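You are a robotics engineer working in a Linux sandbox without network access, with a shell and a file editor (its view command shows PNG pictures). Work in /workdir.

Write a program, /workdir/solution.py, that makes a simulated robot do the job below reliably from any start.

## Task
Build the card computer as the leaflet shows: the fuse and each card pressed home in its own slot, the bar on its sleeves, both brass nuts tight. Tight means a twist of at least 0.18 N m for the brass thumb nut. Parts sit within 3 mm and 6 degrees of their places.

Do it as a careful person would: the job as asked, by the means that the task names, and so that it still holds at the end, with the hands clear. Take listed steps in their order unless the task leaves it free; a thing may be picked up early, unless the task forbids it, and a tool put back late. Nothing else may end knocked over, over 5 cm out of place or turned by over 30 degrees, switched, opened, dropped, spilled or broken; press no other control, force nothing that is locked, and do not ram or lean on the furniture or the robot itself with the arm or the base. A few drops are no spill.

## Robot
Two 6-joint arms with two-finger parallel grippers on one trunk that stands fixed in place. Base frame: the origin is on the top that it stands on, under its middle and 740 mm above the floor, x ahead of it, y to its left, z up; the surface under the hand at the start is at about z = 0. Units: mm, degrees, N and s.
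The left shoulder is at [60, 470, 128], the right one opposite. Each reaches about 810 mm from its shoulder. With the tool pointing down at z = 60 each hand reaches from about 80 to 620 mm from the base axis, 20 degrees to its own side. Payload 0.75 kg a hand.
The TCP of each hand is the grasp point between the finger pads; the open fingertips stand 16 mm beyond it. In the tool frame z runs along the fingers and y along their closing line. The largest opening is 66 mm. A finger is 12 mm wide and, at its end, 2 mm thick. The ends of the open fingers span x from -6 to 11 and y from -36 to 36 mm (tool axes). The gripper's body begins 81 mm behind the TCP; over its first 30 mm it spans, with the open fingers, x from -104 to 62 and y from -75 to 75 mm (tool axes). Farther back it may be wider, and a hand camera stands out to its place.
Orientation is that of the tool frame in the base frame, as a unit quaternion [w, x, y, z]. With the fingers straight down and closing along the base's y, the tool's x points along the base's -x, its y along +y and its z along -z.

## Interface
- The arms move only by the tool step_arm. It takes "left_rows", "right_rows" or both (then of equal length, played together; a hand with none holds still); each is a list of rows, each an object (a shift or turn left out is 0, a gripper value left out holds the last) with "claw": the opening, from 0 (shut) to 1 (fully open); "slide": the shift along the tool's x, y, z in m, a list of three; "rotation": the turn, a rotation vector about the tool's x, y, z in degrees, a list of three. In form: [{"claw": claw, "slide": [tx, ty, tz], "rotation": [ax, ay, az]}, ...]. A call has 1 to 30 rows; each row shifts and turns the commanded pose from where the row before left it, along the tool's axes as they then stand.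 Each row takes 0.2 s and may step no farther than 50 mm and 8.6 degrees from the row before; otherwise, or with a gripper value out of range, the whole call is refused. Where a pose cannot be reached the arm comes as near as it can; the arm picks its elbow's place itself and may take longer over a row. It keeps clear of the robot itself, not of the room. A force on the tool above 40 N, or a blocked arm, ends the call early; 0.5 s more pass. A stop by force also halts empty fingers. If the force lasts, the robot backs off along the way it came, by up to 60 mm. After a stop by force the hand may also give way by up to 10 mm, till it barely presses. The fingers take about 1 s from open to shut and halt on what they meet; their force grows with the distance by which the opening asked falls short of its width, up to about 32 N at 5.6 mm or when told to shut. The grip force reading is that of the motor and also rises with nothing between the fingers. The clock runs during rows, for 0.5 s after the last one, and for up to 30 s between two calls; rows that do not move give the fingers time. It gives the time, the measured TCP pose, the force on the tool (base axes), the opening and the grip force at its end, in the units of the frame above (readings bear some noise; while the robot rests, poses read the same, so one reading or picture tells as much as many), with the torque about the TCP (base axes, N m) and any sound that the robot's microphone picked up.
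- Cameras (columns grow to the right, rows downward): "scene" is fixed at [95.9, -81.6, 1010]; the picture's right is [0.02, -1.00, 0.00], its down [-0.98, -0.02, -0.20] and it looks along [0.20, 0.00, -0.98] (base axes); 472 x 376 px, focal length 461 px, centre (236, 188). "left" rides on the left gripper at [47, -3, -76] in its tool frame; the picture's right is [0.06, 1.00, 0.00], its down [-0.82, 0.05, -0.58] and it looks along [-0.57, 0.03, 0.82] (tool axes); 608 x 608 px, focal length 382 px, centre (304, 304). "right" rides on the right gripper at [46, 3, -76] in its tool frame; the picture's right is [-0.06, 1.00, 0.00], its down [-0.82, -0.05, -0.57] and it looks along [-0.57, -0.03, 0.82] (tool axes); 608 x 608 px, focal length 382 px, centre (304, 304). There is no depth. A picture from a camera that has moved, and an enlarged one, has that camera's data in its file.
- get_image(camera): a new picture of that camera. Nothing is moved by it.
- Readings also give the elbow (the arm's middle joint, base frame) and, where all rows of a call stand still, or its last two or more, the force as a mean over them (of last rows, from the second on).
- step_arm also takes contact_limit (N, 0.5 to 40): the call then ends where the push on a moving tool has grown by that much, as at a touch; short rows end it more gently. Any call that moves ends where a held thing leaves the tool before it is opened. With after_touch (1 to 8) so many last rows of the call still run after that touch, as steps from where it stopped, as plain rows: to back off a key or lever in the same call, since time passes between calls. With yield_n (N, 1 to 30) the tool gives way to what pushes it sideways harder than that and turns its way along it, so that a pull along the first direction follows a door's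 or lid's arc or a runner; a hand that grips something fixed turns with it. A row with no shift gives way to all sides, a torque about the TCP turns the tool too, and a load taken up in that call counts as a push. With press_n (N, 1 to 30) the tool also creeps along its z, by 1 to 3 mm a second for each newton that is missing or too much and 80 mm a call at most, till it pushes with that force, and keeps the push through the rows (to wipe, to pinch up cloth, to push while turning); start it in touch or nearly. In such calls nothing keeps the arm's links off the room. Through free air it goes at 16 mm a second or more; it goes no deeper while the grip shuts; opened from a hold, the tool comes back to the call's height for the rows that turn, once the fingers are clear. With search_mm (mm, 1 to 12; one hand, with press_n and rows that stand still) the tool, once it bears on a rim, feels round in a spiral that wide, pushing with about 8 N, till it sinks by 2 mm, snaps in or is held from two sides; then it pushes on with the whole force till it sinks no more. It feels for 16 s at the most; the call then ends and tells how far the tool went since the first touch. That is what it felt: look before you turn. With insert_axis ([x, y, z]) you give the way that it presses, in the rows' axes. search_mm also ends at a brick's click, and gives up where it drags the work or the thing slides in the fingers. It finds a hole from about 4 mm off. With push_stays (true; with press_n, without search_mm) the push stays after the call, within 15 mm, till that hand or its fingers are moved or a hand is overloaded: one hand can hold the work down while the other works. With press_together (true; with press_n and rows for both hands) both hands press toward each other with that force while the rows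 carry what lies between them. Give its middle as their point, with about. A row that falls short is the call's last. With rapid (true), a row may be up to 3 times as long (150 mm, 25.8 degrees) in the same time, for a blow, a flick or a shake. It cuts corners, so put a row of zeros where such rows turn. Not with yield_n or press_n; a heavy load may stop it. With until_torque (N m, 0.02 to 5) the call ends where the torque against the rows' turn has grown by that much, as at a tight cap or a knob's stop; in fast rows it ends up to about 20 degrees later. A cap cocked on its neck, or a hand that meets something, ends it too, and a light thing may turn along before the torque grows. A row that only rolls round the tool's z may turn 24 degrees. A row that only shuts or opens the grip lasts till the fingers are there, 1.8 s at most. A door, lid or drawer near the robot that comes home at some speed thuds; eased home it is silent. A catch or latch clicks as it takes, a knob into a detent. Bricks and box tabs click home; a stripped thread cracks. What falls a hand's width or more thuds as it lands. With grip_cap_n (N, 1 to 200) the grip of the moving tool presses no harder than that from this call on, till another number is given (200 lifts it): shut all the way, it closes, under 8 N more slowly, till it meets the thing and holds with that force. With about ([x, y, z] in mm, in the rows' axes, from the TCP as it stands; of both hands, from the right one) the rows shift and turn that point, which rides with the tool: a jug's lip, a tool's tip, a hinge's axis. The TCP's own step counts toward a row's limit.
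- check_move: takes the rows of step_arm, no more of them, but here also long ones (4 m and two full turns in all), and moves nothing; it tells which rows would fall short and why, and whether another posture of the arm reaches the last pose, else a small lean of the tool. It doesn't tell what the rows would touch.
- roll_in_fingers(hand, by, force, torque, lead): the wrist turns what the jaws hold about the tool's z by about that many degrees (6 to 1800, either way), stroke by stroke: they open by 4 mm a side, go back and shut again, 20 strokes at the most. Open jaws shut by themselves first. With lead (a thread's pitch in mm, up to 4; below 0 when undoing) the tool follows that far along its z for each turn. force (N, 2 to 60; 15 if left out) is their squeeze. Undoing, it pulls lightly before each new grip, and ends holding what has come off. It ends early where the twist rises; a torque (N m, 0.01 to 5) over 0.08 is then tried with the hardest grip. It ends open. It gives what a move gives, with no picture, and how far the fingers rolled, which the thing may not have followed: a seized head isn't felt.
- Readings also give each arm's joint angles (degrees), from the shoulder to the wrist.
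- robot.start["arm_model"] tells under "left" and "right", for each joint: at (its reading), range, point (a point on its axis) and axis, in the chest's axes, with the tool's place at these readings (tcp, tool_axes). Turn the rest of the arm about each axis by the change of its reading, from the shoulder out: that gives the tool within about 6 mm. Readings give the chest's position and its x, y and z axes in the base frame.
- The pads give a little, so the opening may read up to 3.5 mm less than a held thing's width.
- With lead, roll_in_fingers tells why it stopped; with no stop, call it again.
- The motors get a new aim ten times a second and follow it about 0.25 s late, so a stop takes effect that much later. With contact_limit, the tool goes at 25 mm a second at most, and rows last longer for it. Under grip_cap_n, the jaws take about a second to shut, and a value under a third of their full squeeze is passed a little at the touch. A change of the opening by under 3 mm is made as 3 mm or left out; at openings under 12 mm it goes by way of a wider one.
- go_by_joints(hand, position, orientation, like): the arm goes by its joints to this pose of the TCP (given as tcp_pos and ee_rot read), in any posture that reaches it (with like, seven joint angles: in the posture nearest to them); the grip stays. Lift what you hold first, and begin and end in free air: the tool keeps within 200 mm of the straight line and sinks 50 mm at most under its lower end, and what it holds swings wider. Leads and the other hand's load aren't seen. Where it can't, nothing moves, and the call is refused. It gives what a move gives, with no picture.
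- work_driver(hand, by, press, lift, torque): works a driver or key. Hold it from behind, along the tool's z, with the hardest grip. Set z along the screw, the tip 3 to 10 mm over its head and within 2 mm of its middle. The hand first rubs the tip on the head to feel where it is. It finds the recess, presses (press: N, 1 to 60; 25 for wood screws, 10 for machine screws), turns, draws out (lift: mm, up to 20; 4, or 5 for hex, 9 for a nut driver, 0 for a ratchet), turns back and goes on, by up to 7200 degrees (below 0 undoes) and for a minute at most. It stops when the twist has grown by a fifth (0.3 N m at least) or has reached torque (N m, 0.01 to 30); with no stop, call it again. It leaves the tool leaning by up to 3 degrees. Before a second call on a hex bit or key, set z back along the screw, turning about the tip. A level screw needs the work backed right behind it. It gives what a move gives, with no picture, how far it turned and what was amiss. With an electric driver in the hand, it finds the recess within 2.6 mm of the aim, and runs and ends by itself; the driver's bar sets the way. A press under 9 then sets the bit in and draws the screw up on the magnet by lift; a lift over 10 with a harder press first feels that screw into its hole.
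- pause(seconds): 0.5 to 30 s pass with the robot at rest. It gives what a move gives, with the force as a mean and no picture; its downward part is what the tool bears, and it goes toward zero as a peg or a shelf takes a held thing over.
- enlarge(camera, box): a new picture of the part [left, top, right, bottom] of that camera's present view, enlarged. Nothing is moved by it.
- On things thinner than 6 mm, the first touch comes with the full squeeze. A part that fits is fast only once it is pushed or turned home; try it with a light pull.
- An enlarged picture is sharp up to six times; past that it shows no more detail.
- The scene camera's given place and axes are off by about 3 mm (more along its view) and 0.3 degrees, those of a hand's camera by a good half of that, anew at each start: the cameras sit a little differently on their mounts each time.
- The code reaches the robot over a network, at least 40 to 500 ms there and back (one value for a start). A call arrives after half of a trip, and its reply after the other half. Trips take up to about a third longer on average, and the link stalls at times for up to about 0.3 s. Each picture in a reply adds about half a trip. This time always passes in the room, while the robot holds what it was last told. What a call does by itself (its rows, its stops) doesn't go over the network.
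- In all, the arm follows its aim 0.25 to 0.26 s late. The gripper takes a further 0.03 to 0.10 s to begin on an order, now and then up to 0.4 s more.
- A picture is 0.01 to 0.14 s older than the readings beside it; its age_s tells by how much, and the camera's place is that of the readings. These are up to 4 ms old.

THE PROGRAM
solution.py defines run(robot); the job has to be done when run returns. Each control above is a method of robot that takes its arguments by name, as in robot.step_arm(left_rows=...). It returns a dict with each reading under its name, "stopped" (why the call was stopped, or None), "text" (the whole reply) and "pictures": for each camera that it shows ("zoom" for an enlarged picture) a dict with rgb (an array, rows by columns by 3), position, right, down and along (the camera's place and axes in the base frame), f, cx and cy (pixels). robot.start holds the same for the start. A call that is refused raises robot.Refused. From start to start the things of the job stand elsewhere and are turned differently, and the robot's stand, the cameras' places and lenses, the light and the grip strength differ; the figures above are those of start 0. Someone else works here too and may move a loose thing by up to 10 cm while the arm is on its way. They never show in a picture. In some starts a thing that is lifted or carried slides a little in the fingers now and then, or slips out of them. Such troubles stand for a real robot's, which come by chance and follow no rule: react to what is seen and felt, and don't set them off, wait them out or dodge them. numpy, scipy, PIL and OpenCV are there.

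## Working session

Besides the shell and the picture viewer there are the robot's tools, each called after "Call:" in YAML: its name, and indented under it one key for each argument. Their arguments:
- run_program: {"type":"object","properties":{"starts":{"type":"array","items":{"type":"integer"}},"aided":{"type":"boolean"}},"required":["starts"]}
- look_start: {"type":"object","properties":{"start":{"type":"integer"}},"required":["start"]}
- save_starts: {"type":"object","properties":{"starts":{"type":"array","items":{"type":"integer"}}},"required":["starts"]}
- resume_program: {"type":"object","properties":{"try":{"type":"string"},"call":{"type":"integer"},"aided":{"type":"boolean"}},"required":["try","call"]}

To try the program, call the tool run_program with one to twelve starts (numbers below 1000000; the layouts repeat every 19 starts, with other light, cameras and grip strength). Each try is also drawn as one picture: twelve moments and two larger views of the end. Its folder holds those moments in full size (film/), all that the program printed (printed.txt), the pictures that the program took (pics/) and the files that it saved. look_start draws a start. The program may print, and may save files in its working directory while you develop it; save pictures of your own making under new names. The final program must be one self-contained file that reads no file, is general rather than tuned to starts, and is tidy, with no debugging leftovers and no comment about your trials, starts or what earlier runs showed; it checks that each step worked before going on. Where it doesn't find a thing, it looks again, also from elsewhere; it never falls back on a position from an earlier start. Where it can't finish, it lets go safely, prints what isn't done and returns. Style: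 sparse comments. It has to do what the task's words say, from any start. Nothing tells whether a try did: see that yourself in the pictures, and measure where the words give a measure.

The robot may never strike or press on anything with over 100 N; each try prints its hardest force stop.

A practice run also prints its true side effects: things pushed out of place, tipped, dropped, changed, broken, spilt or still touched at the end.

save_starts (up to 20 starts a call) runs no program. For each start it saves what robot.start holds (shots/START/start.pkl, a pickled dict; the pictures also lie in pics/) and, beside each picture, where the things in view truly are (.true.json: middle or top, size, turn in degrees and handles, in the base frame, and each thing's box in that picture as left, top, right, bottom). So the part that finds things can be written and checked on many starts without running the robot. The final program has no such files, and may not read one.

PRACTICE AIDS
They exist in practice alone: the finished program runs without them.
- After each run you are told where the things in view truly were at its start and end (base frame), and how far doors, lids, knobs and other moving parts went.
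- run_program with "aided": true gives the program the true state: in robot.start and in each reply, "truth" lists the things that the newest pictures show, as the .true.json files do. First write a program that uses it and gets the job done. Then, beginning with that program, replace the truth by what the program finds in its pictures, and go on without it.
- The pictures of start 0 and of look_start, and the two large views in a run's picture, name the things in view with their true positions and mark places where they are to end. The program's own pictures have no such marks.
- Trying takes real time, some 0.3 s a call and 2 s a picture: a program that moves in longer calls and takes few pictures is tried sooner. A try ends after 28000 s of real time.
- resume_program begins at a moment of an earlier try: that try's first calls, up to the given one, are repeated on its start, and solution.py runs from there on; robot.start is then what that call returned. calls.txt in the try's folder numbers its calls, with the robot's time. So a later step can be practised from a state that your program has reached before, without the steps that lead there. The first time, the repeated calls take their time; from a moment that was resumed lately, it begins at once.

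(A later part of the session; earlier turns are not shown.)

View /workdir/pics/mosaic0.png

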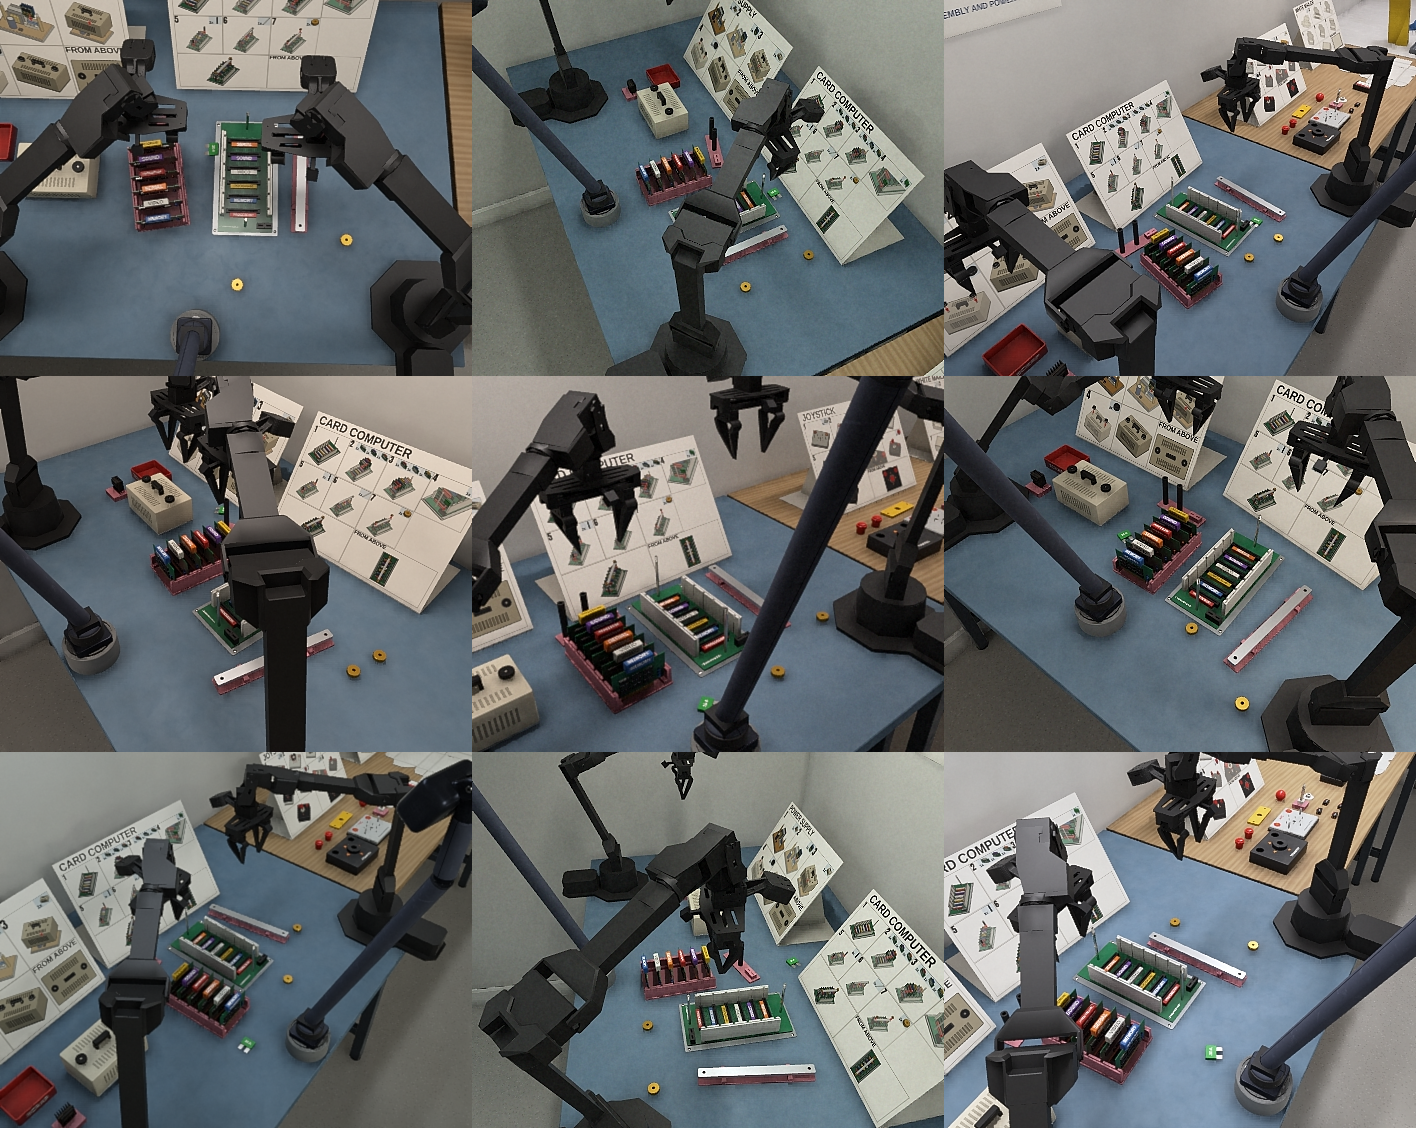

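View /workdir/pics/mosaic1.png

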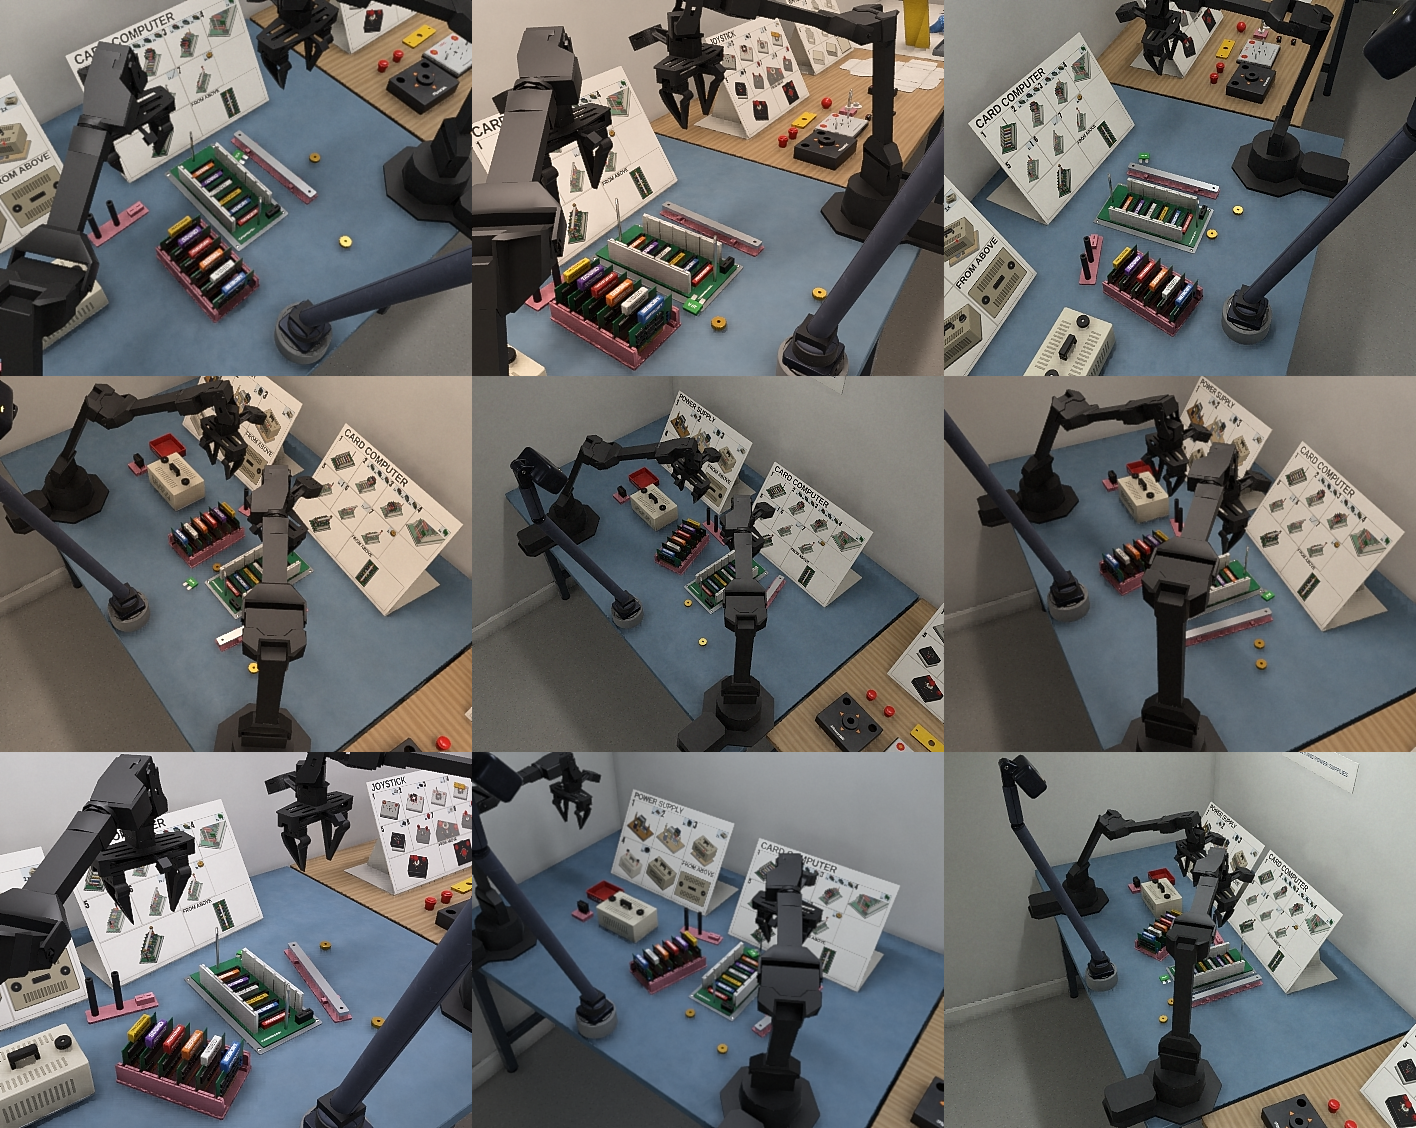

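```bash
cd /workdir; python3 -c "
import json,pickle,numpy as np
from collections import defaultdict
D=defaultdict(list)
for i in range(19):
    seen={}
    for c in ['scene','left','right']:
        t=json.load(open(f'shots/{i}/pics/000_{c}.true.json'))
        for th in t['things']:
            seen[(th['name'],tuple(th.get('centre',th.get('top',[]))))]=th
        if set(t)-{'time_s','things'}: print(t.keys())
    for k,th in seen.items(): D[k[0]].append((i,th))
for n,l in D.items():
    if 'card' in n and n not in('processor card','memory card','pink card holder'): continue
    print(n,l[0][1].get('size'))
    for i,th in l: print('  ',i,th.get('centre'),th.get('yaw'),th.get('tilt'),{k:v for k,v in th.items() if k not in('name','centre','size','yaw','tilt','box','foot_top_z')})
for i in range(19):
    d=pickle.load(open(f'shots/{i}/start.pkl','rb'))
    print(i,d['left_tcp_pos'],d['right_tcp_pos'],d['chest position'],d['arm_model']['left']['point'][1],d['pictures']['scene']['position'],d['pictures']['scene']['f'],d['pictures']['left']['f'],d['pictures']['right']['f'])
"
```

```text
holding bar [20.0, 248.0, 8.0]
   0 [342.0, -220.0, 18.0] -92.0 0 {}
   1 [282.0, -267.0, 18.0] -89.0 0 {}
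   2 [286.0, -262.0, 18.0] -98.0 0 {}
   3 [265.0, -229.0, 18.0] -101.0 0 {}
   4 [291.0, -296.0, 18.0] -93.0 0 {}
   5 [188.0, -288.0, 18.0] -97.0 0 {}
   6 [348.0, -238.0, 18.0] -82.0 0 {}
   7 [352.0, -353.0, 18.0] -97.0 0 {}
   8 [263.0, -217.0, 18.0] -91.0 0 {}
   9 [325.0, -229.0, 18.0] -88.0 0 {}
   10 [329.0, -234.0, 18.0] -94.0 0 {}
   11 [290.0, -323.0, 18.0] -90.0 0 {}
   12 [254.0, -222.0, 18.0] -98.0 0 {}
   13 [366.0, -251.0, 18.0] -73.0 0 {}
   14 [312.0, -233.0, 18.0] -95.0 0 {}
   15 [311.0, -240.0, 18.0] -107.0 0 {}
   16 [336.0, -360.0, 18.0] -99.0 0 {}
   17 [337.0, -207.0, 18.0] -90.0 0 {}
   18 [271.0, -279.0, 18.0] -98.0 0 {}
spacer sleeve [14.0, 14.0, 81.0]
   0 [456.0, 163.0, 46.0] 95.0 0 {}
   0 [459.0, 117.0, 46.0] 95.0 0 {}
   1 [382.0, 119.0, 46.0] 74.0 0 {}
   1 [369.0, 74.0, 46.0] 74.0 0 {}
   2 [436.0, 133.0, 46.0] 79.0 0 {}
   2 [427.0, 88.0, 46.0] 79.0 0 {}
   3 [440.0, 161.0, 46.0] 107.0 0 {}
   3 [454.0, 117.0, 46.0] 107.0 0 {}
   4 [399.0, 63.0, 46.0] 92.0 0 {}
   4 [401.0, 18.0, 46.0] 92.0 0 {}
   5 [346.0, 112.0, 46.0] 89.0 0 {}
   5 [345.0, 66.0, 46.0] 89.0 0 {}
   6 [427.0, 133.0, 46.0] 108.0 0 {}
   6 [441.0, 89.0, 46.0] 108.0 0 {}
   7 [393.0, -12.0, 46.0] 112.0 0 {}
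   8 [464.0, 154.0, 46.0] 96.0 0 {}
   8 [470.0, 109.0, 46.0] 96.0 0 {}
   9 [422.0, 175.0, 46.0] 92.0 0 {}
   9 [423.0, 129.0, 46.0] 92.0 0 {}
   10 [459.0, 109.0, 46.0] 89.0 0 {}
   10 [458.0, 63.0, 46.0] 89.0 0 {}
   11 [356.0, 22.0, 46.0] 109.0 0 {}
   11 [371.0, -22.0, 46.0] 109.0 0 {}
   12 [456.0, 122.0, 46.0] 104.0 0 {}
   12 [467.0, 77.0, 46.0] 104.0 0 {}
   13 [456.0, 140.0, 46.0] 87.0 0 {}
   13 [454.0, 94.0, 46.0] 87.0 0 {}
   14 [392.0, 194.0, 46.0] 78.0 0 {}
   14 [383.0, 149.0, 46.0] 78.0 0 {}
   15 [461.0, 166.0, 46.0] 79.0 0 {}
   15 [452.0, 121.0, 46.0] 79.0 0 {}
   16 [426.0, 53.0, 46.0] 100.0 0 {}
   16 [434.0, 8.0, 46.0] 100.0 0 {}
   17 [442.0, 118.0, 46.0] 84.0 0 {}
   17 [437.0, 72.0, 46.0] 84.0 0 {}
   18 [331.0, 140.0, 46.0] 91.0 0 {}
   18 [332.0, 94.0, 46.0] 91.0 0 {}
processor card [100.0, 12.0, 76.0]
   0 [327.0, 99.0, 44.0] -80.0 2 {}
   1 [231.0, 17.0, 44.0] -92.0 2 {}
   2 [289.0, 90.0, 44.0] -102.0 2 {}
   3 [315.0, 86.0, 44.0] -94.0 2 {}
   4 [286.0, 27.0, 44.0] -90.0 2 {}
   5 [212.0, 14.0, 44.0] -88.0 2 {}
   6 [274.0, 55.0, 44.0] -88.0 2 {}
   7 [231.0, -32.0, 44.0] -86.0 2 {}
   8 [336.0, 74.0, 44.0] -86.0 2 {}
   9 [232.0, 50.0, 44.0] -89.0 2 {}
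   10 [331.0, 70.0, 44.0] -92.0 2 {}
   11 [221.0, 3.0, 44.0] -104.0 2 {}
   12 [313.0, 94.0, 44.0] -88.0 2 {}
   13 [318.0, 107.0, 44.0] -71.0 2 {}
   14 [228.0, 57.0, 44.0] -79.0 2 {}
   15 [255.0, 108.0, 44.0] -58.0 2 {}
   16 [276.0, -17.0, 44.0] -106.0 2 {}
   17 [273.0, 115.0, 44.0] -60.0 2 {}
   18 [190.0, 30.0, 44.0] -96.0 2 {}
memory card [100.0, 12.0, 76.0]
   0 [232.0, 83.0, 44.0] -80.0 2 {}
   1 [135.0, 20.0, 44.0] -92.0 2 {}
   2 [195.0, 110.0, 44.0] -102.0 2 {}
   3 [219.0, 93.0, 44.0] -94.0 2 {}
   4 [190.0, 26.0, 44.0] -90.0 2 {}
   5 [116.0, 10.0, 44.0] -88.0 2 {}
   6 [178.0, 52.0, 44.0] -88.0 2 {}
   7 [135.0, -39.0, 44.0] -86.0 2 {}
   8 [240.0, 68.0, 44.0] -86.0 2 {}
   9 [136.0, 48.0, 44.0] -89.0 2 {}
   10 [235.0, 72.0, 44.0] -92.0 2 {}
   11 [127.0, 26.0, 44.0] -104.0 2 {}
   12 [217.0, 91.0, 44.0] -88.0 2 {}
   13 [227.0, 76.0, 44.0] -71.0 2 {}
   14 [134.0, 39.0, 44.0] -79.0 2 {}
   15 [174.0, 57.0, 44.0] -58.0 2 {}
   16 [184.0, 10.0, 44.0] -106.0 2 {}
   17 [190.0, 68.0, 44.0] -60.0 2 {}
   18 [95.0, 40.0, 44.0] -96.0 2 {}
green blade fuse [29.0, 9.0, 33.0]
   0 [402.0, -17.0, 5.0] 1.0 75 {}
   1 [444.0, -149.0, 4.0] -174.0 90 {}
   2 [217.0, -183.0, 4.0] 0.0 90 {}
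   3 [470.0, 225.0, 4.0] 41.0 90 {}
   4 [96.0, -46.0, 4.0] 127.0 90 {}
   5 [195.0, 113.0, 4.0] 161.0 90 {}
   6 [108.0, 91.0, 4.0] 2.0 90 {}
   7 [542.0, -28.0, 4.0] -160.0 90 {}
   8 [110.0, -21.0, 4.0] 118.0 90 {}
   9 [395.0, -188.0, 5.0] 111.0 81 {}
   10 [225.0, -29.0, 9.0] 179.0 105 {}
   11 [396.0, -376.0, 4.0] 21.0 90 {}
   12 [174.0, -10.0, 4.0] 96.0 90 {}
   13 [457.0, -27.0, 8.0] 166.0 102 {}
   14 [467.0, -182.0, 4.0] 12.0 90 {}
   15 [465.0, -171.0, 8.0] 37.0 101 {}
   16 [452.0, -178.0, 14.0] -113.0 90 {}
   17 [185.0, -80.0, 4.0] 179.0 90 {}
   18 [385.0, 176.0, 4.0] 99.0 90 {}
brass thumb nut [25.0, 25.0, 13.0]
   0 [102.0, -83.0, 7.0] -34.0 0 {}
   0 [203.0, -318.0, 7.0] 169.0 0 {}
   1 [420.0, -356.0, 7.0] 129.0 0 {}
   1 [236.0, -366.0, 7.0] 38.0 0 {}
   2 [134.0, -161.0, 7.0] 100.0 0 {}
   2 [161.0, -51.0, 7.0] -51.0 0 {}
   3 [427.0, -343.0, 7.0] -11.0 0 {}
   3 [362.0, -336.0, 7.0] 25.0 0 {}
   4 [82.0, -187.0, 7.0] -146.0 0 {}
   4 [141.0, -370.0, 7.0] 73.0 0 {}
   5 [15.0, -331.0, 7.0] -169.0 0 {}
   5 [84.0, -167.0, 7.0] -34.0 0 {}
   6 [140.0, -132.0, 7.0] -163.0 0 {}
   6 [224.0, -307.0, 7.0] 0.0 0 {}
   7 [128.0, -186.0, 7.0] 82.0 0 {}
   7 [133.0, -352.0, 7.0] 138.0 0 {}
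   8 [167.0, -321.0, 7.0] -83.0 0 {}
   8 [367.0, -296.0, 7.0] -103.0 0 {}
   9 [278.0, -319.0, 7.0] 110.0 0 {}
   9 [80.0, -206.0, 7.0] 149.0 0 {}
   10 [57.0, -169.0, 7.0] 167.0 0 {}
   10 [167.0, -14.0, 7.0] -84.0 0 {}
   11 [101.0, -283.0, 7.0] -16.0 0 {}
   11 [137.0, -189.0, 7.0] 24.0 0 {}
   12 [262.0, -11.0, 7.0] 139.0 0 {}
   12 [162.0, -306.0, 7.0] -153.0 0 {}
   13 [121.0, -236.0, 7.0] -126.0 0 {}
   13 [176.0, -92.0, 7.0] 63.0 0 {}
   14 [361.0, -314.0, 7.0] -30.0 0 {}
   14 [334.0, -365.0, 7.0] 152.0 0 {}
   15 [147.0, -245.0, 7.0] 118.0 0 {}
   15 [392.0, -343.0, 7.0] -110.0 0 {}
   16 [161.0, -171.0, 7.0] -91.0 0 {}
   16 [118.0, -303.0, 7.0] 145.0 0 {}
   17 [111.0, -241.0, 7.0] 135.0 0 {}
   17 [162.0, -186.0, 7.0] -122.0 0 {}
   18 [82.0, -187.0, 7.0] -161.0 0 {}
   18 [101.0, -77.0, 7.0] 34.0 0 {}
pink card holder [116.0, 188.0, 36.0]
   0 [312.0, 97.0, 18.0] -80.0 0 {}
   3 [300.0, 87.0, 18.0] -94.0 0 {}
   4 [271.0, 27.0, 18.0] -90.0 0 {}
   6 [259.0, 54.0, 18.0] -88.0 0 {}
   8 [321.0, 73.0, 18.0] -86.0 0 {}
   9 [217.0, 50.0, 18.0] -89.0 0 {}
   10 [316.0, 70.0, 18.0] -92.0 0 {}
   12 [298.0, 94.0, 18.0] -88.0 0 {}
   13 [304.0, 102.0, 18.0] -71.0 0 {}
   14 [214.0, 55.0, 18.0] -79.0 0 {}
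   15 [242.0, 100.0, 18.0] -58.0 0 {}
   17 [260.0, 108.0, 18.0] -60.0 0 {}
black thumb nut [25.0, 25.0, 13.0]
   0 [335.0, 255.0, 79.0] -90.0 0 {}
   1 [285.0, 321.0, 79.0] -90.0 0 {}
   2 [335.0, 371.0, 79.0] -90.0 0 {}
   3 [335.0, 255.0, 79.0] -90.0 0 {}
   3 [335.0, 371.0, 79.0] -90.0 0 {}
   4 [285.0, 205.0, 79.0] -90.0 0 {}
   5 [235.0, 205.0, 79.0] -90.0 0 {}
   6 [335.0, 255.0, 79.0] -90.0 0 {}
   7 [335.0, 271.0, 79.0] -90.0 0 {}
   8 [335.0, 255.0, 79.0] -90.0 0 {}
   9 [335.0, 255.0, 79.0] -90.0 0 {}
   10 [335.0, 255.0, 79.0] -90.0 0 {}
   11 [285.0, 271.0, 79.0] -90.0 0 {}
   12 [335.0, 255.0, 79.0] -90.0 0 {}
   13 [335.0, 255.0, 79.0] -90.0 0 {}
   14 [335.0, 255.0, 79.0] -90.0 0 {}
   15 [335.0, 255.0, 79.0] -90.0 0 {}
   16 [335.0, 271.0, 79.0] -90.0 0 {}
   17 [335.0, 255.0, 79.0] -90.0 0 {}
   18 [285.0, 205.0, 79.0] -90.0 0 {}
pink peg holder [132.0, 36.0, 26.0]
   0 [460.0, 113.0, 13.0] -85.0 0 {}
   4 [401.0, 14.0, 13.0] -88.0 0 {}
   5 [345.0, 62.0, 13.0] -91.0 0 {}
   6 [443.0, 85.0, 13.0] -72.0 0 {}
   8 [470.0, 105.0, 13.0] -84.0 0 {}
   9 [423.0, 125.0, 13.0] -88.0 0 {}
   10 [458.0, 59.0, 13.0] -91.0 0 {}
   12 [468.0, 73.0, 13.0] -76.0 0 {}
   13 [454.0, 90.0, 13.0] -93.0 0 {}
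   14 [382.0, 145.0, 13.0] -102.0 0 {}
   15 [452.0, 117.0, 13.0] -101.0 0 {}
   17 [437.0, 68.0, 13.0] -96.0 0 {}
   18 [332.0, 90.0, 13.0] -89.0 0 {}
pink bar rest [36.0, 250.0, 14.0]
   0 [342.0, -220.0, 7.0] -92.0 0 {}
   1 [282.0, -267.0, 7.0] -89.0 0 {}
   2 [286.0, -262.0, 7.0] -98.0 0 {}
   5 [188.0, -288.0, 7.0] -97.0 0 {}
   6 [348.0, -238.0, 7.0] -82.0 0 {}
   7 [352.0, -353.0, 7.0] -97.0 0 {}
   8 [263.0, -217.0, 7.0] -91.0 0 {}
   10 [329.0, -234.0, 7.0] -94.0 0 {}
   11 [290.0, -323.0, 7.0] -90.0 0 {}
   12 [254.0, -222.0, 7.0] -98.0 0 {}
   13 [366.0, -251.0, 7.0] -73.0 0 {}
   14 [312.0, -233.0, 7.0] -95.0 0 {}
   15 [311.0, -240.0, 7.0] -107.0 0 {}
   16 [336.0, -360.0, 7.0] -99.0 0 {}
   17 [337.0, -207.0, 7.0] -90.0 0 {}
   18 [271.0, -279.0, 7.0] -98.0 0 {}
red scrap tray [100.0, 84.0, 28.0]
   1 [355.0, 432.0, 14.0] -90.0 0 {}
   2 [405.0, 483.0, 14.0] -90.0 0 {}
   7 [405.0, 383.0, 14.0] -90.0 0 {}
   11 [355.0, 382.0, 14.0] -90.0 0 {}
   16 [405.0, 382.0, 14.0] -90.0 0 {}
burnt regulator module [38.0, 20.0, 46.0]
   1 [240.0, 412.0, 29.0] -90.0 0 {}
   2 [290.0, 462.0, 29.0] -90.0 0 {}
   7 [290.0, 363.0, 29.0] -90.0 0 {}
   16 [290.0, 362.0, 29.0] -90.0 0 {}
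power supply cover [156.0, 106.0, 89.0]
   3 [335.0, 313.0, 53.0] -90.0 0 {}
   4 [285.0, 263.0, 53.0] -90.0 0 {}
   9 [335.0, 313.0, 53.0] -90.0 0 {}
   18 [285.0, 263.0, 53.0] -90.0 0 {}
computer leaflet [420.0, 193.0, 265.0]
   5 [521.0, -206.0, 133.0] -100.0 0 {}
pink module holder [54.0, 44.0, 21.0]
   7 [285.0, 366.0, 11.0] -90.0 0 {}
power supply leaflet [420.0, 193.0, 265.0]
   11 [564.0, 262.0, 133.0] -90.0 0 {}
0 [346.4, 75.4, 258.8] [301.4, -186.2, 304.5] [-0.0, -0.0, 128.0] [60.0, 470.0, 0.0] [  95.9  -81.6 1010. ] 461.2 381.9 381.9
1 [396.9, 469.7, 285.6] [329.6, -258.3, 289.7] [-0.1, -0.2, 127.8] [60.0, 470.0, 0.0] [-104.4 -870.9 1102.8] 516.5 381.9 381.9
2 [396.5, 469.6, 255.4] [339.6, -245.2, 260.4] [-0.1, 0.1, 128.1] [60.0, 470.0, 0.0] [-162.   656.   829.4] 425.1 381.9 381.9
3 [318.1, 156.9, 259.9] [277.1, -86.7, 280.5] [0.0, -0.0, 127.9] [60.0, 470.0, 0.0] [-115.7 -588.7  722.6] 457.7 381.9 381.9
4 [289.3, 26.1, 258.5] [298.6, -293.3, 335.0] [-0.1, -0.1, 128.0] [60.0, 470.0, 0.0] [-372.5  323.6  640.6] 516.5 381.9 381.9
5 [349.5, 61.5, 258.2] [320.2, -269.9, 261.3] [0.2, -0.1, 128.0] [60.0, 470.0, 0.0] [-304.6 -445.1  764.5] 442.4 381.9 381.9
6 [342.5, 92.3, 258.2] [347.9, -233.1, 260.3] [-0.1, -0.2, 127.9] [60.0, 470.0, 0.0] [-277.6  637.5 1037.7] 516.5 381.9 381.9
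7 [300.1, 470.0, 325.9] [273.9, -316.0, 333.9] [-0.0, 0.1, 127.9] [60.0, 470.0, 0.0] [ 178.4 -823.5  788.5] 409.3 381.9 381.9
8 [350.0, 56.6, 258.2] [284.7, -211.5, 313.7] [-0.1, -0.0, 127.9] [60.0, 470.0, 0.0] [-95.5 439.6 803.8] 473.3 381.9 381.9
9 [346.9, 74.2, 259.1] [283.3, -213.3, 319.9] [-0.0, 0.0, 127.7] [60.0, 470.0, 0.0] [-148.6  288.7  887.2] 486.9 381.9 381.9
10 [343.2, 91.1, 258.6] [314.3, -163.1, 290.1] [-0.1, -0.0, 128.0] [60.0, 470.0, 0.0] [-152.1  509.1  619.6] 516.5 381.9 381.9
11 [396.5, 470.4, 256.6] [367.4, -464.5, 261.2] [-0.0, 0.1, 127.9] [60.0, 470.0, 0.0] [-61.4 550.9 978.3] 516.5 381.9 381.9
12 [346.8, 74.3, 258.9] [296.4, -193.8, 260.4] [0.1, -0.0, 127.8] [60.0, 470.0, 0.0] [-195.  -725.  1125.2] 516.5 381.9 381.9
13 [340.4, 99.3, 258.8] [302.5, -185.2, 260.5] [0.2, -0.0, 128.0] [60.0, 470.0, 0.0] [-379.9 -873.6 1426.3] 516.5 381.9 381.9
14 [287.1, 42.8, 259.3] [297.6, -191.8, 261.4] [0.0, -0.1, 128.0] [60.0, 470.0, 0.0] [-147.  -921.1  957.3] 516.5 381.9 381.9
15 [344.8, 83.2, 258.3] [342.5, -240.7, 260.9] [-0.0, -0.0, 127.9] [60.0, 470.0, 0.0] [-301.8  363.4  630.2] 516.5 381.9 381.9
16 [396.3, 469.6, 256.3] [277.8, -348.4, 261.9] [-0.1, 0.1, 128.0] [60.0, 470.0, 0.0] [-529.1 -744.  1001. ] 516.5 381.9 381.9
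17 [345.6, 79.5, 258.3] [318.8, -153.8, 260.1] [-0.3, -0.1, 128.0] [60.0, 470.0, 0.0] [ -275.7 -1212.8  1123.7] 516.5 381.9 381.9
18 [348.4, 68.3, 258.2] [314.6, -162.8, 260.4] [0.1, -0.3, 128.0] [60.0, 470.0, 0.0] [-420.3 -673.2 1115.1] 516.5 381.9 381.9
```

View /workdir/runs/002_start1/pics/000_right.png

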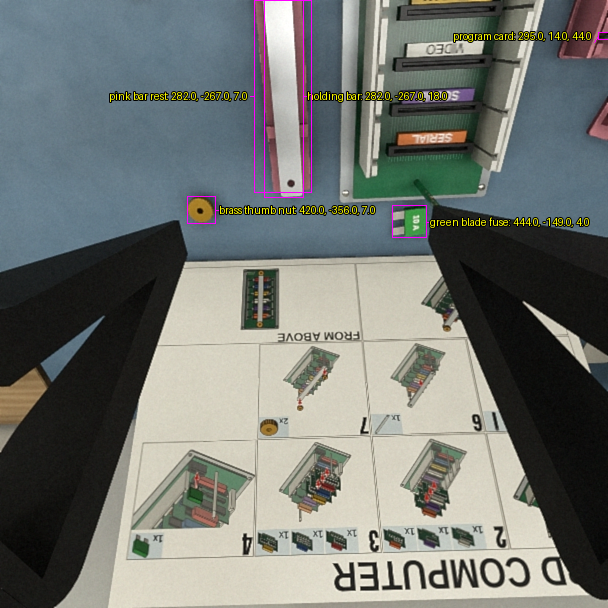

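```bash
cd /workdir; cat > solution.py <<'EOF'
import numpy as np, time
def run(robot):
    print(dir(robot))
    print(robot.start.keys())
    t=time.time()
    r=robot.enlarge(camera='right',box=[120,330,560,600]); print(time.time()-t, r['text'], {k:(v['rgb'].shape,v['f'],v['cx'],v['cy']) for k,v in r['pictures'].items()})
    r=robot.enlarge(camera='right',box=[125,430,265,570]); print(time.time()-t, r['text'],{k:(v['rgb'].shape,v['f'],v['cx'],v['cy']) for k,v in r['pictures'].items()})
    r=robot.enlarge(camera='right',box=[255,430,500,570])
    r=robot.enlarge(camera='right',box=[210,250,320,350])
    r=robot.step_arm(right_rows=[{'slide':[0.02,0.02,0]}]*5); print(time.time()-t, r['text'], r['pictures'].keys(), r.keys())
    r=robot.get_image(camera='right'); print(time.time()-t, r['text'], r['pictures'].keys())
    r=robot.step_arm(right_rows=[{'slide':[0.02,0.02,0]}]*2); print(time.time()-t, r['text'], r['pictures'].keys(), r.keys())
    r=robot.get_image(camera='right'); print(time.time()-t, r['text'], r['pictures'].keys())
    r=robot.check_move(right_rows=[{'slide':[0.02,0.02,0]}]*2); print(time.time()-t, r)
    r=robot.check_move(right_rows=[{'slide':[-0.5,0.02,0]}]); print(time.time()-t, r)
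    r=robot.pause(seconds=0.5); print(time.time()-t, r)
EOF
```

```text
(no output)
```

Call:
run_program:
  starts: [1]
  aided: true

```text
start 1: the program ran to its end; ended at 7 s after 11 calls; force stops 0; side effects: none; picture: runs/003_start1/film.png
truly, at the start (base frame, mm): holding bar middle [282.0, -267.0, 18.0], turned -89.0 degrees; spacer sleeve middle [382.0, 119.0, 46.0], turned 74.0 degrees; spacer sleeve middle [369.0, 74.0, 46.0], turned 74.0 degrees; processor card middle [231.0, 17.0, 44.0], turned -92.0 degrees; memory card middle [135.0, 20.0, 44.0], turned -92.0 degrees; program card middle [295.0, 14.0, 44.0], turned -92.0 degrees; video card middle [167.0, 19.0, 44.0], turned -92.0 degrees; sound card middle [263.0, 15.0, 44.0], turned -92.0 degrees; serial card middle [199.0, 18.0, 44.0], turned -92.0 degrees; green blade fuse middle [444.0, -149.0, 4.0], turned -174.0 degrees; brass thumb nut middle [420.0, -356.0, 7.0], turned 129.0 degrees; brass thumb nut middle [236.0, -366.0, 7.0], turned 38.0 degrees; black thumb nut middle [285.0, 321.0, 79.0], turned -90.0 degrees; red scrap tray middle [355.0, 432.0, 14.0], turned -90.0 degrees; pink bar rest middle [282.0, -267.0, 7.0], turned -89.0 degrees; burnt regulator module middle [240.0, 412.0, 29.0], turned -90.0 degrees
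truly, at the end (base frame, mm): holding bar middle [282.0, -267.0, 18.0], turned -89.0 degrees; spacer sleeve middle [382.0, 119.0, 46.0], turned 74.0 degrees; spacer sleeve middle [369.0, 74.0, 46.0], turned 74.0 degrees; processor card middle [231.0, 17.0, 44.0], turned -92.0 degrees; memory card middle [135.0, 20.0, 44.0], turned -92.0 degrees; program card middle [295.0, 14.0, 44.0], turned -92.0 degrees; video card middle [167.0, 19.0, 44.0], turned -92.0 degrees; sound card middle [263.0, 15.0, 44.0], turned -92.0 degrees; serial card middle [199.0, 18.0, 44.0], turned -92.0 degrees; green blade fuse middle [444.0, -149.0, 4.0], turned -174.0 degrees; brass thumb nut middle [420.0, -356.0, 7.0], turned 129.0 degrees; brass thumb nut middle [236.0, -366.0, 7.0], turned 38.0 degrees; red scrap tray middle [355.0, 432.0, 14.0], turned -90.0 degrees; burnt regulator module middle [240.0, 412.0, 29.0], turned -90.0 degrees; power supply leaflet middle [564.0, 312.0, 133.0], turned -90.0 degrees; pink card holder middle [216.0, 17.0, 18.0], turned -92.0 degrees
_finger_force': 0.0, 'right_joint angles': [69.8, 4.1, 0.0, 73.4, -0.3, 102.7, 69.6], 'right_elbow': [88.1, -394.0, 423.0], 'chest position': [-0.1, -0.2, 127.8], 'chest axes': [[1.0, 0.0, 0.0], [0.0, 1.0, 0.0], [0.0, 0.0, 1.0]], 'truth': [{'name': 'holding bar', 'centre': [282.0, -267.0, 18.0], 'size': [20.0, 248.0, 8.0], 'yaw': -89.0, 'tilt': 0, 'foot_top_z': [14.0, 22.0]}, {'name': 'spacer sleeve', 'centre': [382.0, 119.0, 46.0], 'size': [14.0, 14.0, 81.0], 'yaw': 74.0, 'tilt': 0, 'foot_top_z': [6.0, 87.0]}, {'name': 'spacer sleeve', 'centre': [369.0, 74.0, 46.0], 'size': [14.0, 14.0, 81.0], 'yaw': 74.0, 'tilt': 0, 'foot_top_z': [6.0, 87.0]}, {'name': 'processor card', 'centre': [231.0, 17.0, 44.0], 'size':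 [100.0, 12.0, 76.0], 'yaw': -92.0, 'tilt': 2, 'foot_top_z': [6.0, 82.0]}, {'name': 'memory card', 'centre': [135.0, 20.0, 44.0], 'size': [100.0, 12.0, 76.0], 'yaw': -92.0, 'tilt': 2, 'foot_top_z': [6.0, 82.0]}, {'name': 'program card', 'centre': [295.0, 14.0, 44.0], 'size': [100.0, 12.0, 76.0], 'yaw': -92.0, 'tilt': 2, 'foot_top_z': [6.0, 82.0]}, {'name': 'video card', 'centre': [167.0, 19.0, 44.0], 'size': [100.0, 12.0, 76.0], 'yaw': -92.0, 'tilt': 2, 'foot_top_z': [6.0, 82.0]}, {'name': 'sound card', 'centre': [263.0, 15.0, 44.0], 'size': [100.0, 12.0, 76.0], 'yaw': -92.0, 'tilt': 2, 'foot_top_z': [6.0, 82.0]}, {'name': 'serial card', 'centre': [199.0, 18.0, 44.0], 'size': [100.0, 12.0, 76.0], 'yaw': -92.0, 'tilt': 2, 'foot_top_z': [6.0, 82.0]}, {'name': 'green blade fuse', 'centre': [444.0, -149.0, 4.0], 'size': [29.0, 9.0, 33.0], 'yaw': -174.0, 'tilt': 90, 'foot_top_z': [0.0, 9.0]}, {'name': 'brass thumb nut', 'centre': [420.0, -356.0, 7.0], 'size': [25.0, 25.0, 13.0], 'yaw': 129.0, 'tilt': 0, 'foot_top_z': [0.0, 13.0]}, {'name': 'brass thumb nut', 'centre': [236.0, -366.0, 7.0], 'size': [25.0, 25.0, 13.0], 'yaw': 38.0, 'tilt': 0, 'foot_top_z': [0.0, 13.0]}, {'name': 'black thumb nut', 'centre': [285.0, 321.0, 79.0], 'size': [25.0, 25.0, 13.0], 'yaw': -90.0, 'tilt': 0, 'foot_top_z': [73.0, 86.0]}, {'name': 'red scrap tray', 'centre': [355.0, 432.0, 14.0], 'size': [100.0, 84.0, 28.0], 'yaw': -90.0, 'tilt': 0, 'foot_top_z': [0.0, 28.0]}, {'name': 'burnt regulator module', 'centre': [240.0, 412.0, 29.0], 'size': [38.0, 20.0, 46.0], 'yaw': -90.0, 'tilt': 0, 'foot_top_z': [6.0, 52.0]}, {'name': 'power supply leaflet', 'centre': [564.0, 312.0, 133.0], 'size': [420.0, 193.0, 265.0], 'yaw': -90.0, 'tilt': 0, 'foot_top_z': [0.0, 265.0]}], 'pictures': {}}
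```

```bash
cd /workdir; ls runs/003_start1 runs/003_start1/pics; cut -c1-900 runs/003_start1/printed.txt | grep -v -E "^(left_|chest|right_(wrist|finger|elbow|joint))" | head -70; cat runs/003_start1/calls.txt | cut -c1-200
```

```text
runs/003_start1:
calls.txt
film
film.png
pics
printed.txt
solution.py

runs/003_start1/pics:
000_left.json
000_left.png
000_right.json
000_right.png
000_scene.json
000_scene.png
001_zoom.json
001_zoom.png
002_zoom.json
002_zoom.png
003_zoom.json
003_zoom.png
004_zoom.json
004_zoom.png
006_right.json
006_right.png
008_right.json
008_right.png
['Refused', '__class__', '__delattr__', '__dict__', '__dir__', '__doc__', '__eq__', '__firstlineno__', '__format__', '__ge__', '__getattr__', '__getattribute__', '__getstate__', '__gt__', '__hash__', '__init__', '__init_subclass__', '__le__', '__lt__', '__module__', '__ne__', '__new__', '__reduce__', '__reduce_ex__', '__repr__', '__setattr__', '__sizeof__', '__static_attributes__', '__str__', '__subclasshook__', '__weakref__', '_answer', '_n', 'start']
dict_keys(['stopped', 'text', 'time', 'left_tcp_pos', 'left_ee_rot', 'left_wrist_force', 'left_wrist_torque', 'left_gripper_width', 'left_finger_force', 'left_joint angles', 'left_elbow', 'right_tcp_pos', 'right_ee_rot', 'right_wrist_force', 'right_wrist_torque', 'right_gripper_width', 'right_finger_force', 'right_joint angles', 'right_elbow', 'chest position', 'chest axes', 'truth', 'pictures', 'arm_model'])
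0.7110214233398438 1.38 times; it has an f, cx and cy of its own {'zoom': ((608, 608, 3), 527.7, 254.3, 187.9)}
1.3192763328552246 4.34 times; it has an f, cx and cy of its own {'zoom': ((608, 608, 3), 1658.6, 777.4, -547.2)}
3.223050832748413 time: 3.1
right_tcp_pos: [229.5, -161.6, 289.5]
right_ee_rot: [0.001, -0.001, 1.0, -0.003]
right_gripper_width: 66.0
right joints allow a turn about the tool's z of: [110.0, -230.0]
3.89149808883667 taken dict_keys(['right'])
4.436949253082275 time: 4.8
right_tcp_pos: [189.6, -120.8, 288.0]
right_ee_rot: [0.003, -0.001, 1.0, -0.003]
right_gripper_width: 66.0
right joints allow a turn about the tool's z of: [100.0, -240.0]
5.108448028564453 taken dict_keys(['right'])
5.272771835327148 {'stopped': None, 'text': 'every row is in reach', 'every row is in reach': '', 'truth': [{'name': 'holding bar', 'centre': [282.0, -267.0, 18.0], 'size': [20.0, 248.0, 8.0], 'yaw': -89.0, 'tilt': 0, 'foot_top_z': [14.0, 22.0]}, {'name': 'spacer sleeve', 'centre': [382.0, 119.0, 46.0], 'size': [14.0, 14.0, 81.0], 'yaw': 74.0, 'tilt': 0, 'foot_top_z': [6.0, 87.0]}, {'name': 'spacer sleeve', 'centre': [369.0, 74.0, 46.0], 'size': [14.0, 14.0, 81.0], 'yaw': 74.0, 'tilt': 0, 'foot_top_z': [6.0, 87.0]}, {'name': 'processor card', 'centre': [231.0, 17.0, 44.0], 'size': [100.0, 12.0, 76.0], 'yaw': -92.0, 'tilt': 2, 'foot_top_z': [6.0, 82.0]}, {'name': 'memory card', 'centre': [135.0, 20.0, 44.0], 'size': [100.0, 12.0, 76.0], 'yaw': -92.0, 'tilt': 2, 'foot_top_z': [6.0, 82.0]}, {'name': 'program card', 'centre': [295.0, 14.0, 44.0], 'size': [100.0, 12.0, 76.0], 'yaw': -92.0, 't
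5.5344226360321045 {'stopped': None, 'text': 'right hand would fall short: row 1 (row 1: joint 5 at its end (1 is at the shoulder); short by 302.0 mm and 0.0 degrees; no clear posture reaches the last pose from here)', 'right hand would fall short': 'row 1 (row 1: joint 5 at its end (1 is at the shoulder); short by 302.0 mm and 0.0 degrees; no clear posture reaches the last pose from here)', 'truth': [{'name': 'holding bar', 'centre': [282.0, -267.0, 18.0], 'size': [20.0, 248.0, 8.0], 'yaw': -89.0, 'tilt': 0, 'foot_top_z': [14.0, 22.0]}, {'name': 'spacer sleeve', 'centre': [382.0, 119.0, 46.0], 'size': [14.0, 14.0, 81.0], 'yaw': 74.0, 'tilt': 0, 'foot_top_z': [6.0, 87.0]}, {'name': 'spacer sleeve', 'centre': [369.0, 74.0, 46.0], 'size': [14.0, 14.0, 81.0], 'yaw': 74.0, 'tilt': 0, 'foot_top_z': [6.0, 87.0]}, {'name': 'processor card', 'centre': [231.0, 17.0, 44.0], 'size': [100.0, 12.0, 7
6.002516746520996 {'stopped': None, 'text': 'time: 7.0\nleft_tcp_pos: [396.9, 469.8, 285.0]\nleft_ee_rot: [-0.004, -0.001, 1.0, 0.002]\nleft_wrist_force: [1.6, 0.1, 1.4]\nleft_mean force: [1.42, -0.13, 1.24]\nleft_wrist_torque: [-0.01, 0.11, -0.03]\nleft_gripper_width: 66.0\nleft_finger_force: 0.0\nleft_joint angles: [0.1, -3.0, 0.0, 82.6, -0.2, 100.9, 0.1]\nleft_elbow: [104.1, 470.1, 430.9]\nright_tcp_pos: [189.8, -119.9, 288.5]\nright_ee_rot: [0.003, -0.002, 1.0, -0.002]\nright_wrist_force: [-2.2, -5.0, -3.3]\nright_mean force: [-1.55, -4.74, -3.73]\nright_wrist_torque: [0.15, -0.02, 0.01]\nright_gripper_width: 66.0\nright_finger_force: 0.0\nright_joint angles: [69.8, 4.1, 0.0, 73.4, -0.3, 102.7, 69.6]\nright_elbow: [88.1, -394.0, 423.0]\nchest position: [-0.1, -0.2, 127.8]\nchest axes: [[1.0, 0.0, 0.0], [0.0, 1.0, 0.0], [0.0, 0.0, 1.0]]', 'time': 7.0, 'left_tcp_pos': [396.9, 469.8, 28
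1 0.1 s enlarge
2 0.5 s enlarge
3 0.9 s enlarge
4 1.2 s enlarge
5 3.1 s step_arm
6 3.3 s get_image
7 4.8 s step_arm
8 5.0 s get_image
9 5.3 s check_move
10 5.5 s check_move
11 7.0 s pause
```

```bash
cd /workdir; python3 -c "
import cv2,numpy as np
ims=[cv2.rotate(cv2.imread(f'runs/003_start1/pics/00{i}_zoom.png'),cv2.ROTATE_180) for i in (1,2,3,4)]
cv2.imwrite('pics/a.png',np.vstack([np.hstack(ims[:2]),np.hstack(ims[2:])]))
"
```

```text
(no output)
```

View /workdir/pics/a.png

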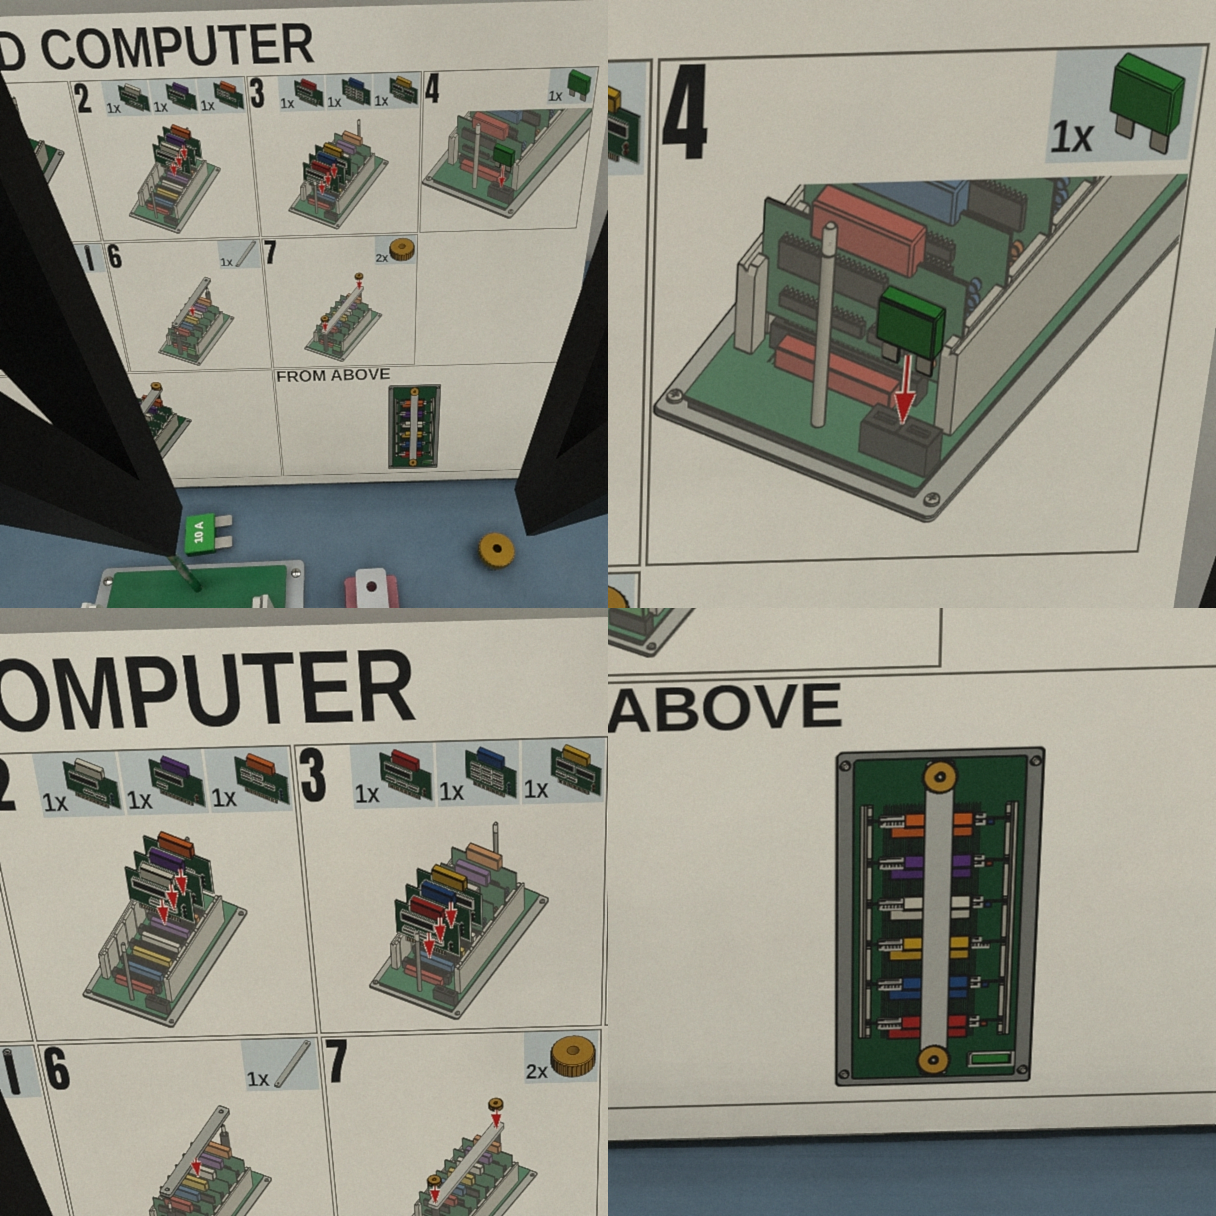

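View /workdir/runs/003_start1/pics/008_right.png

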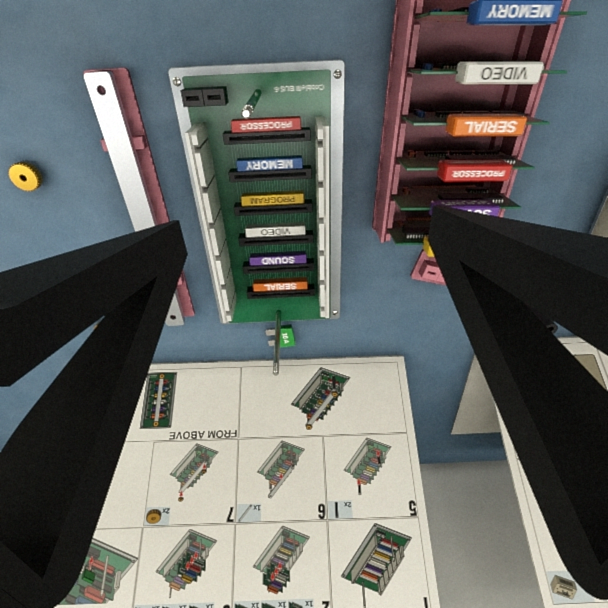

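```bash
cd /workdir; mkdir -p dev; cat > dev/base0.py <<'EOF'
import numpy as np, pickle, time
from scipy.spatial.transform import Rotation as Ro
np.set_printoptions(precision=2,suppress=True,linewidth=160)
def pose(r,s):
    T=np.eye(4); q=r[s+'_ee_rot']; T[:3,:3]=Ro.from_quat([q[1],q[2],q[3],q[0]]).as_matrix(); T[:3,3]=r[s+'_tcp_pos']; return T
def mk(p,yaw=0,tilt=0,roll=0):
    T=np.eye(4); T[:3,:3]=Ro.from_euler('z',yaw,degrees=True).as_matrix()@np.diag([-1.,1,-1])@Ro.from_euler('YX',[tilt,roll],degrees=True).as_matrix(); T[:3,3]=p; return T
def rows(A,B,step=30,turn=7):
    rv=Ro.from_matrix(A[:3,:3].T@B[:3,:3]).as_rotvec(degrees=True); d=B[:3,3]-A[:3,3]
    n=int(max(1,np.ceil(np.linalg.norm(d)/step),np.ceil(np.linalg.norm(rv)/turn)))
    out=[]
    for i in range(n):
        R=A[:3,:3]@Ro.from_rotvec(rv*i/n,degrees=True).as_matrix()
        out.append({'slide':(R.T@d/n/1000).tolist(),'rotation':(rv/n).tolist()})
    return out
class X:
    def __init__(s,robot):
        s.robot=robot; s.r=robot.start; s.log=[]
    def step(s,side,rw,**k):
        s.r=s.robot.step_arm(**{side+'_rows':rw},**k)
        if s.r['stopped']: print('STOP',s.r['stopped'])
        return s.r
    def go(s,side,T,**k):
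        rw=rows(pose(s.r,side),T)+[{}]*2
        for i in range(0,len(rw),30): s.step(side,rw[i:i+30],**k)
        A=pose(s.r,side); print('go',side,A[:3,3],'err',A[:3,3]-T[:3,3],Ro.from_matrix(A[:3,:3]@T[:3,:3].T).as_rotvec(degrees=True),s.r[side+'_joint angles'],s.r[side+'_wrist_force'])
    def pic(s,cam,box=None,tag=''):
        r=s.robot.get_image(camera=cam) if box is None else s.robot.enlarge(camera=cam,box=box)
        p=dict(r['pictures'][cam if box is None else 'zoom']); p['cam']=cam; p['tag']=tag; p['box']=box
        p['r']={k:v for k,v in s.r.items() if k not in('pictures','text','truth','arm_model')}
        s.log.append(p); return p
    def save(s):
        pickle.dump({'log':s.log,'arm_model':s.robot.start.get('arm_model')},open('log.pkl','wb'))
EOF
cat > dev/e1.py <<'EOF'
def run(robot):
    x=X(robot)
    def show(tag):
        T=pose(x.r,'right'); print(tag,x.r['time'],T[:3,3],x.r['right_ee_rot'],x.r['right_joint angles'],x.r['right_wrist_force'])
    x.go('right',mk([250,-160,200]))
    for i in range(3): x.step('right',[{}]); show('zero')
    for ax in range(3):
        for sg in (1,-1):
            for i in range(7):
                v=[0,0,0]; v[ax]=0.001*sg
                x.step('right',[{'slide':v}]); show(f'ax{ax} {sg}')
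    views=[([150,-160,260],0,0),([170,-160,170],0,0),([250,-160,170],0,15),([330,-160,200],0,30),([270,-200,170],90,0),([270,-160,190],90,20),([330,-200,170],100,0),([200,-200,170],70,0),([200,-200,170],45,0),([260,-160,200],-90,0),([330,-160,200],-110,10),([200,-160,200],-70,0)]
    for p,yaw,tilt in views:
        x.go('right',mk(p,yaw,tilt)); x.pic('right')
        for b in ([100,0,354,254],[254,0,508,254],[177,150,431,404]): x.pic('right',b)
    x.save()
EOF
cat dev/base0.py dev/e1.py > solution.py
```

```text
(no output)
```

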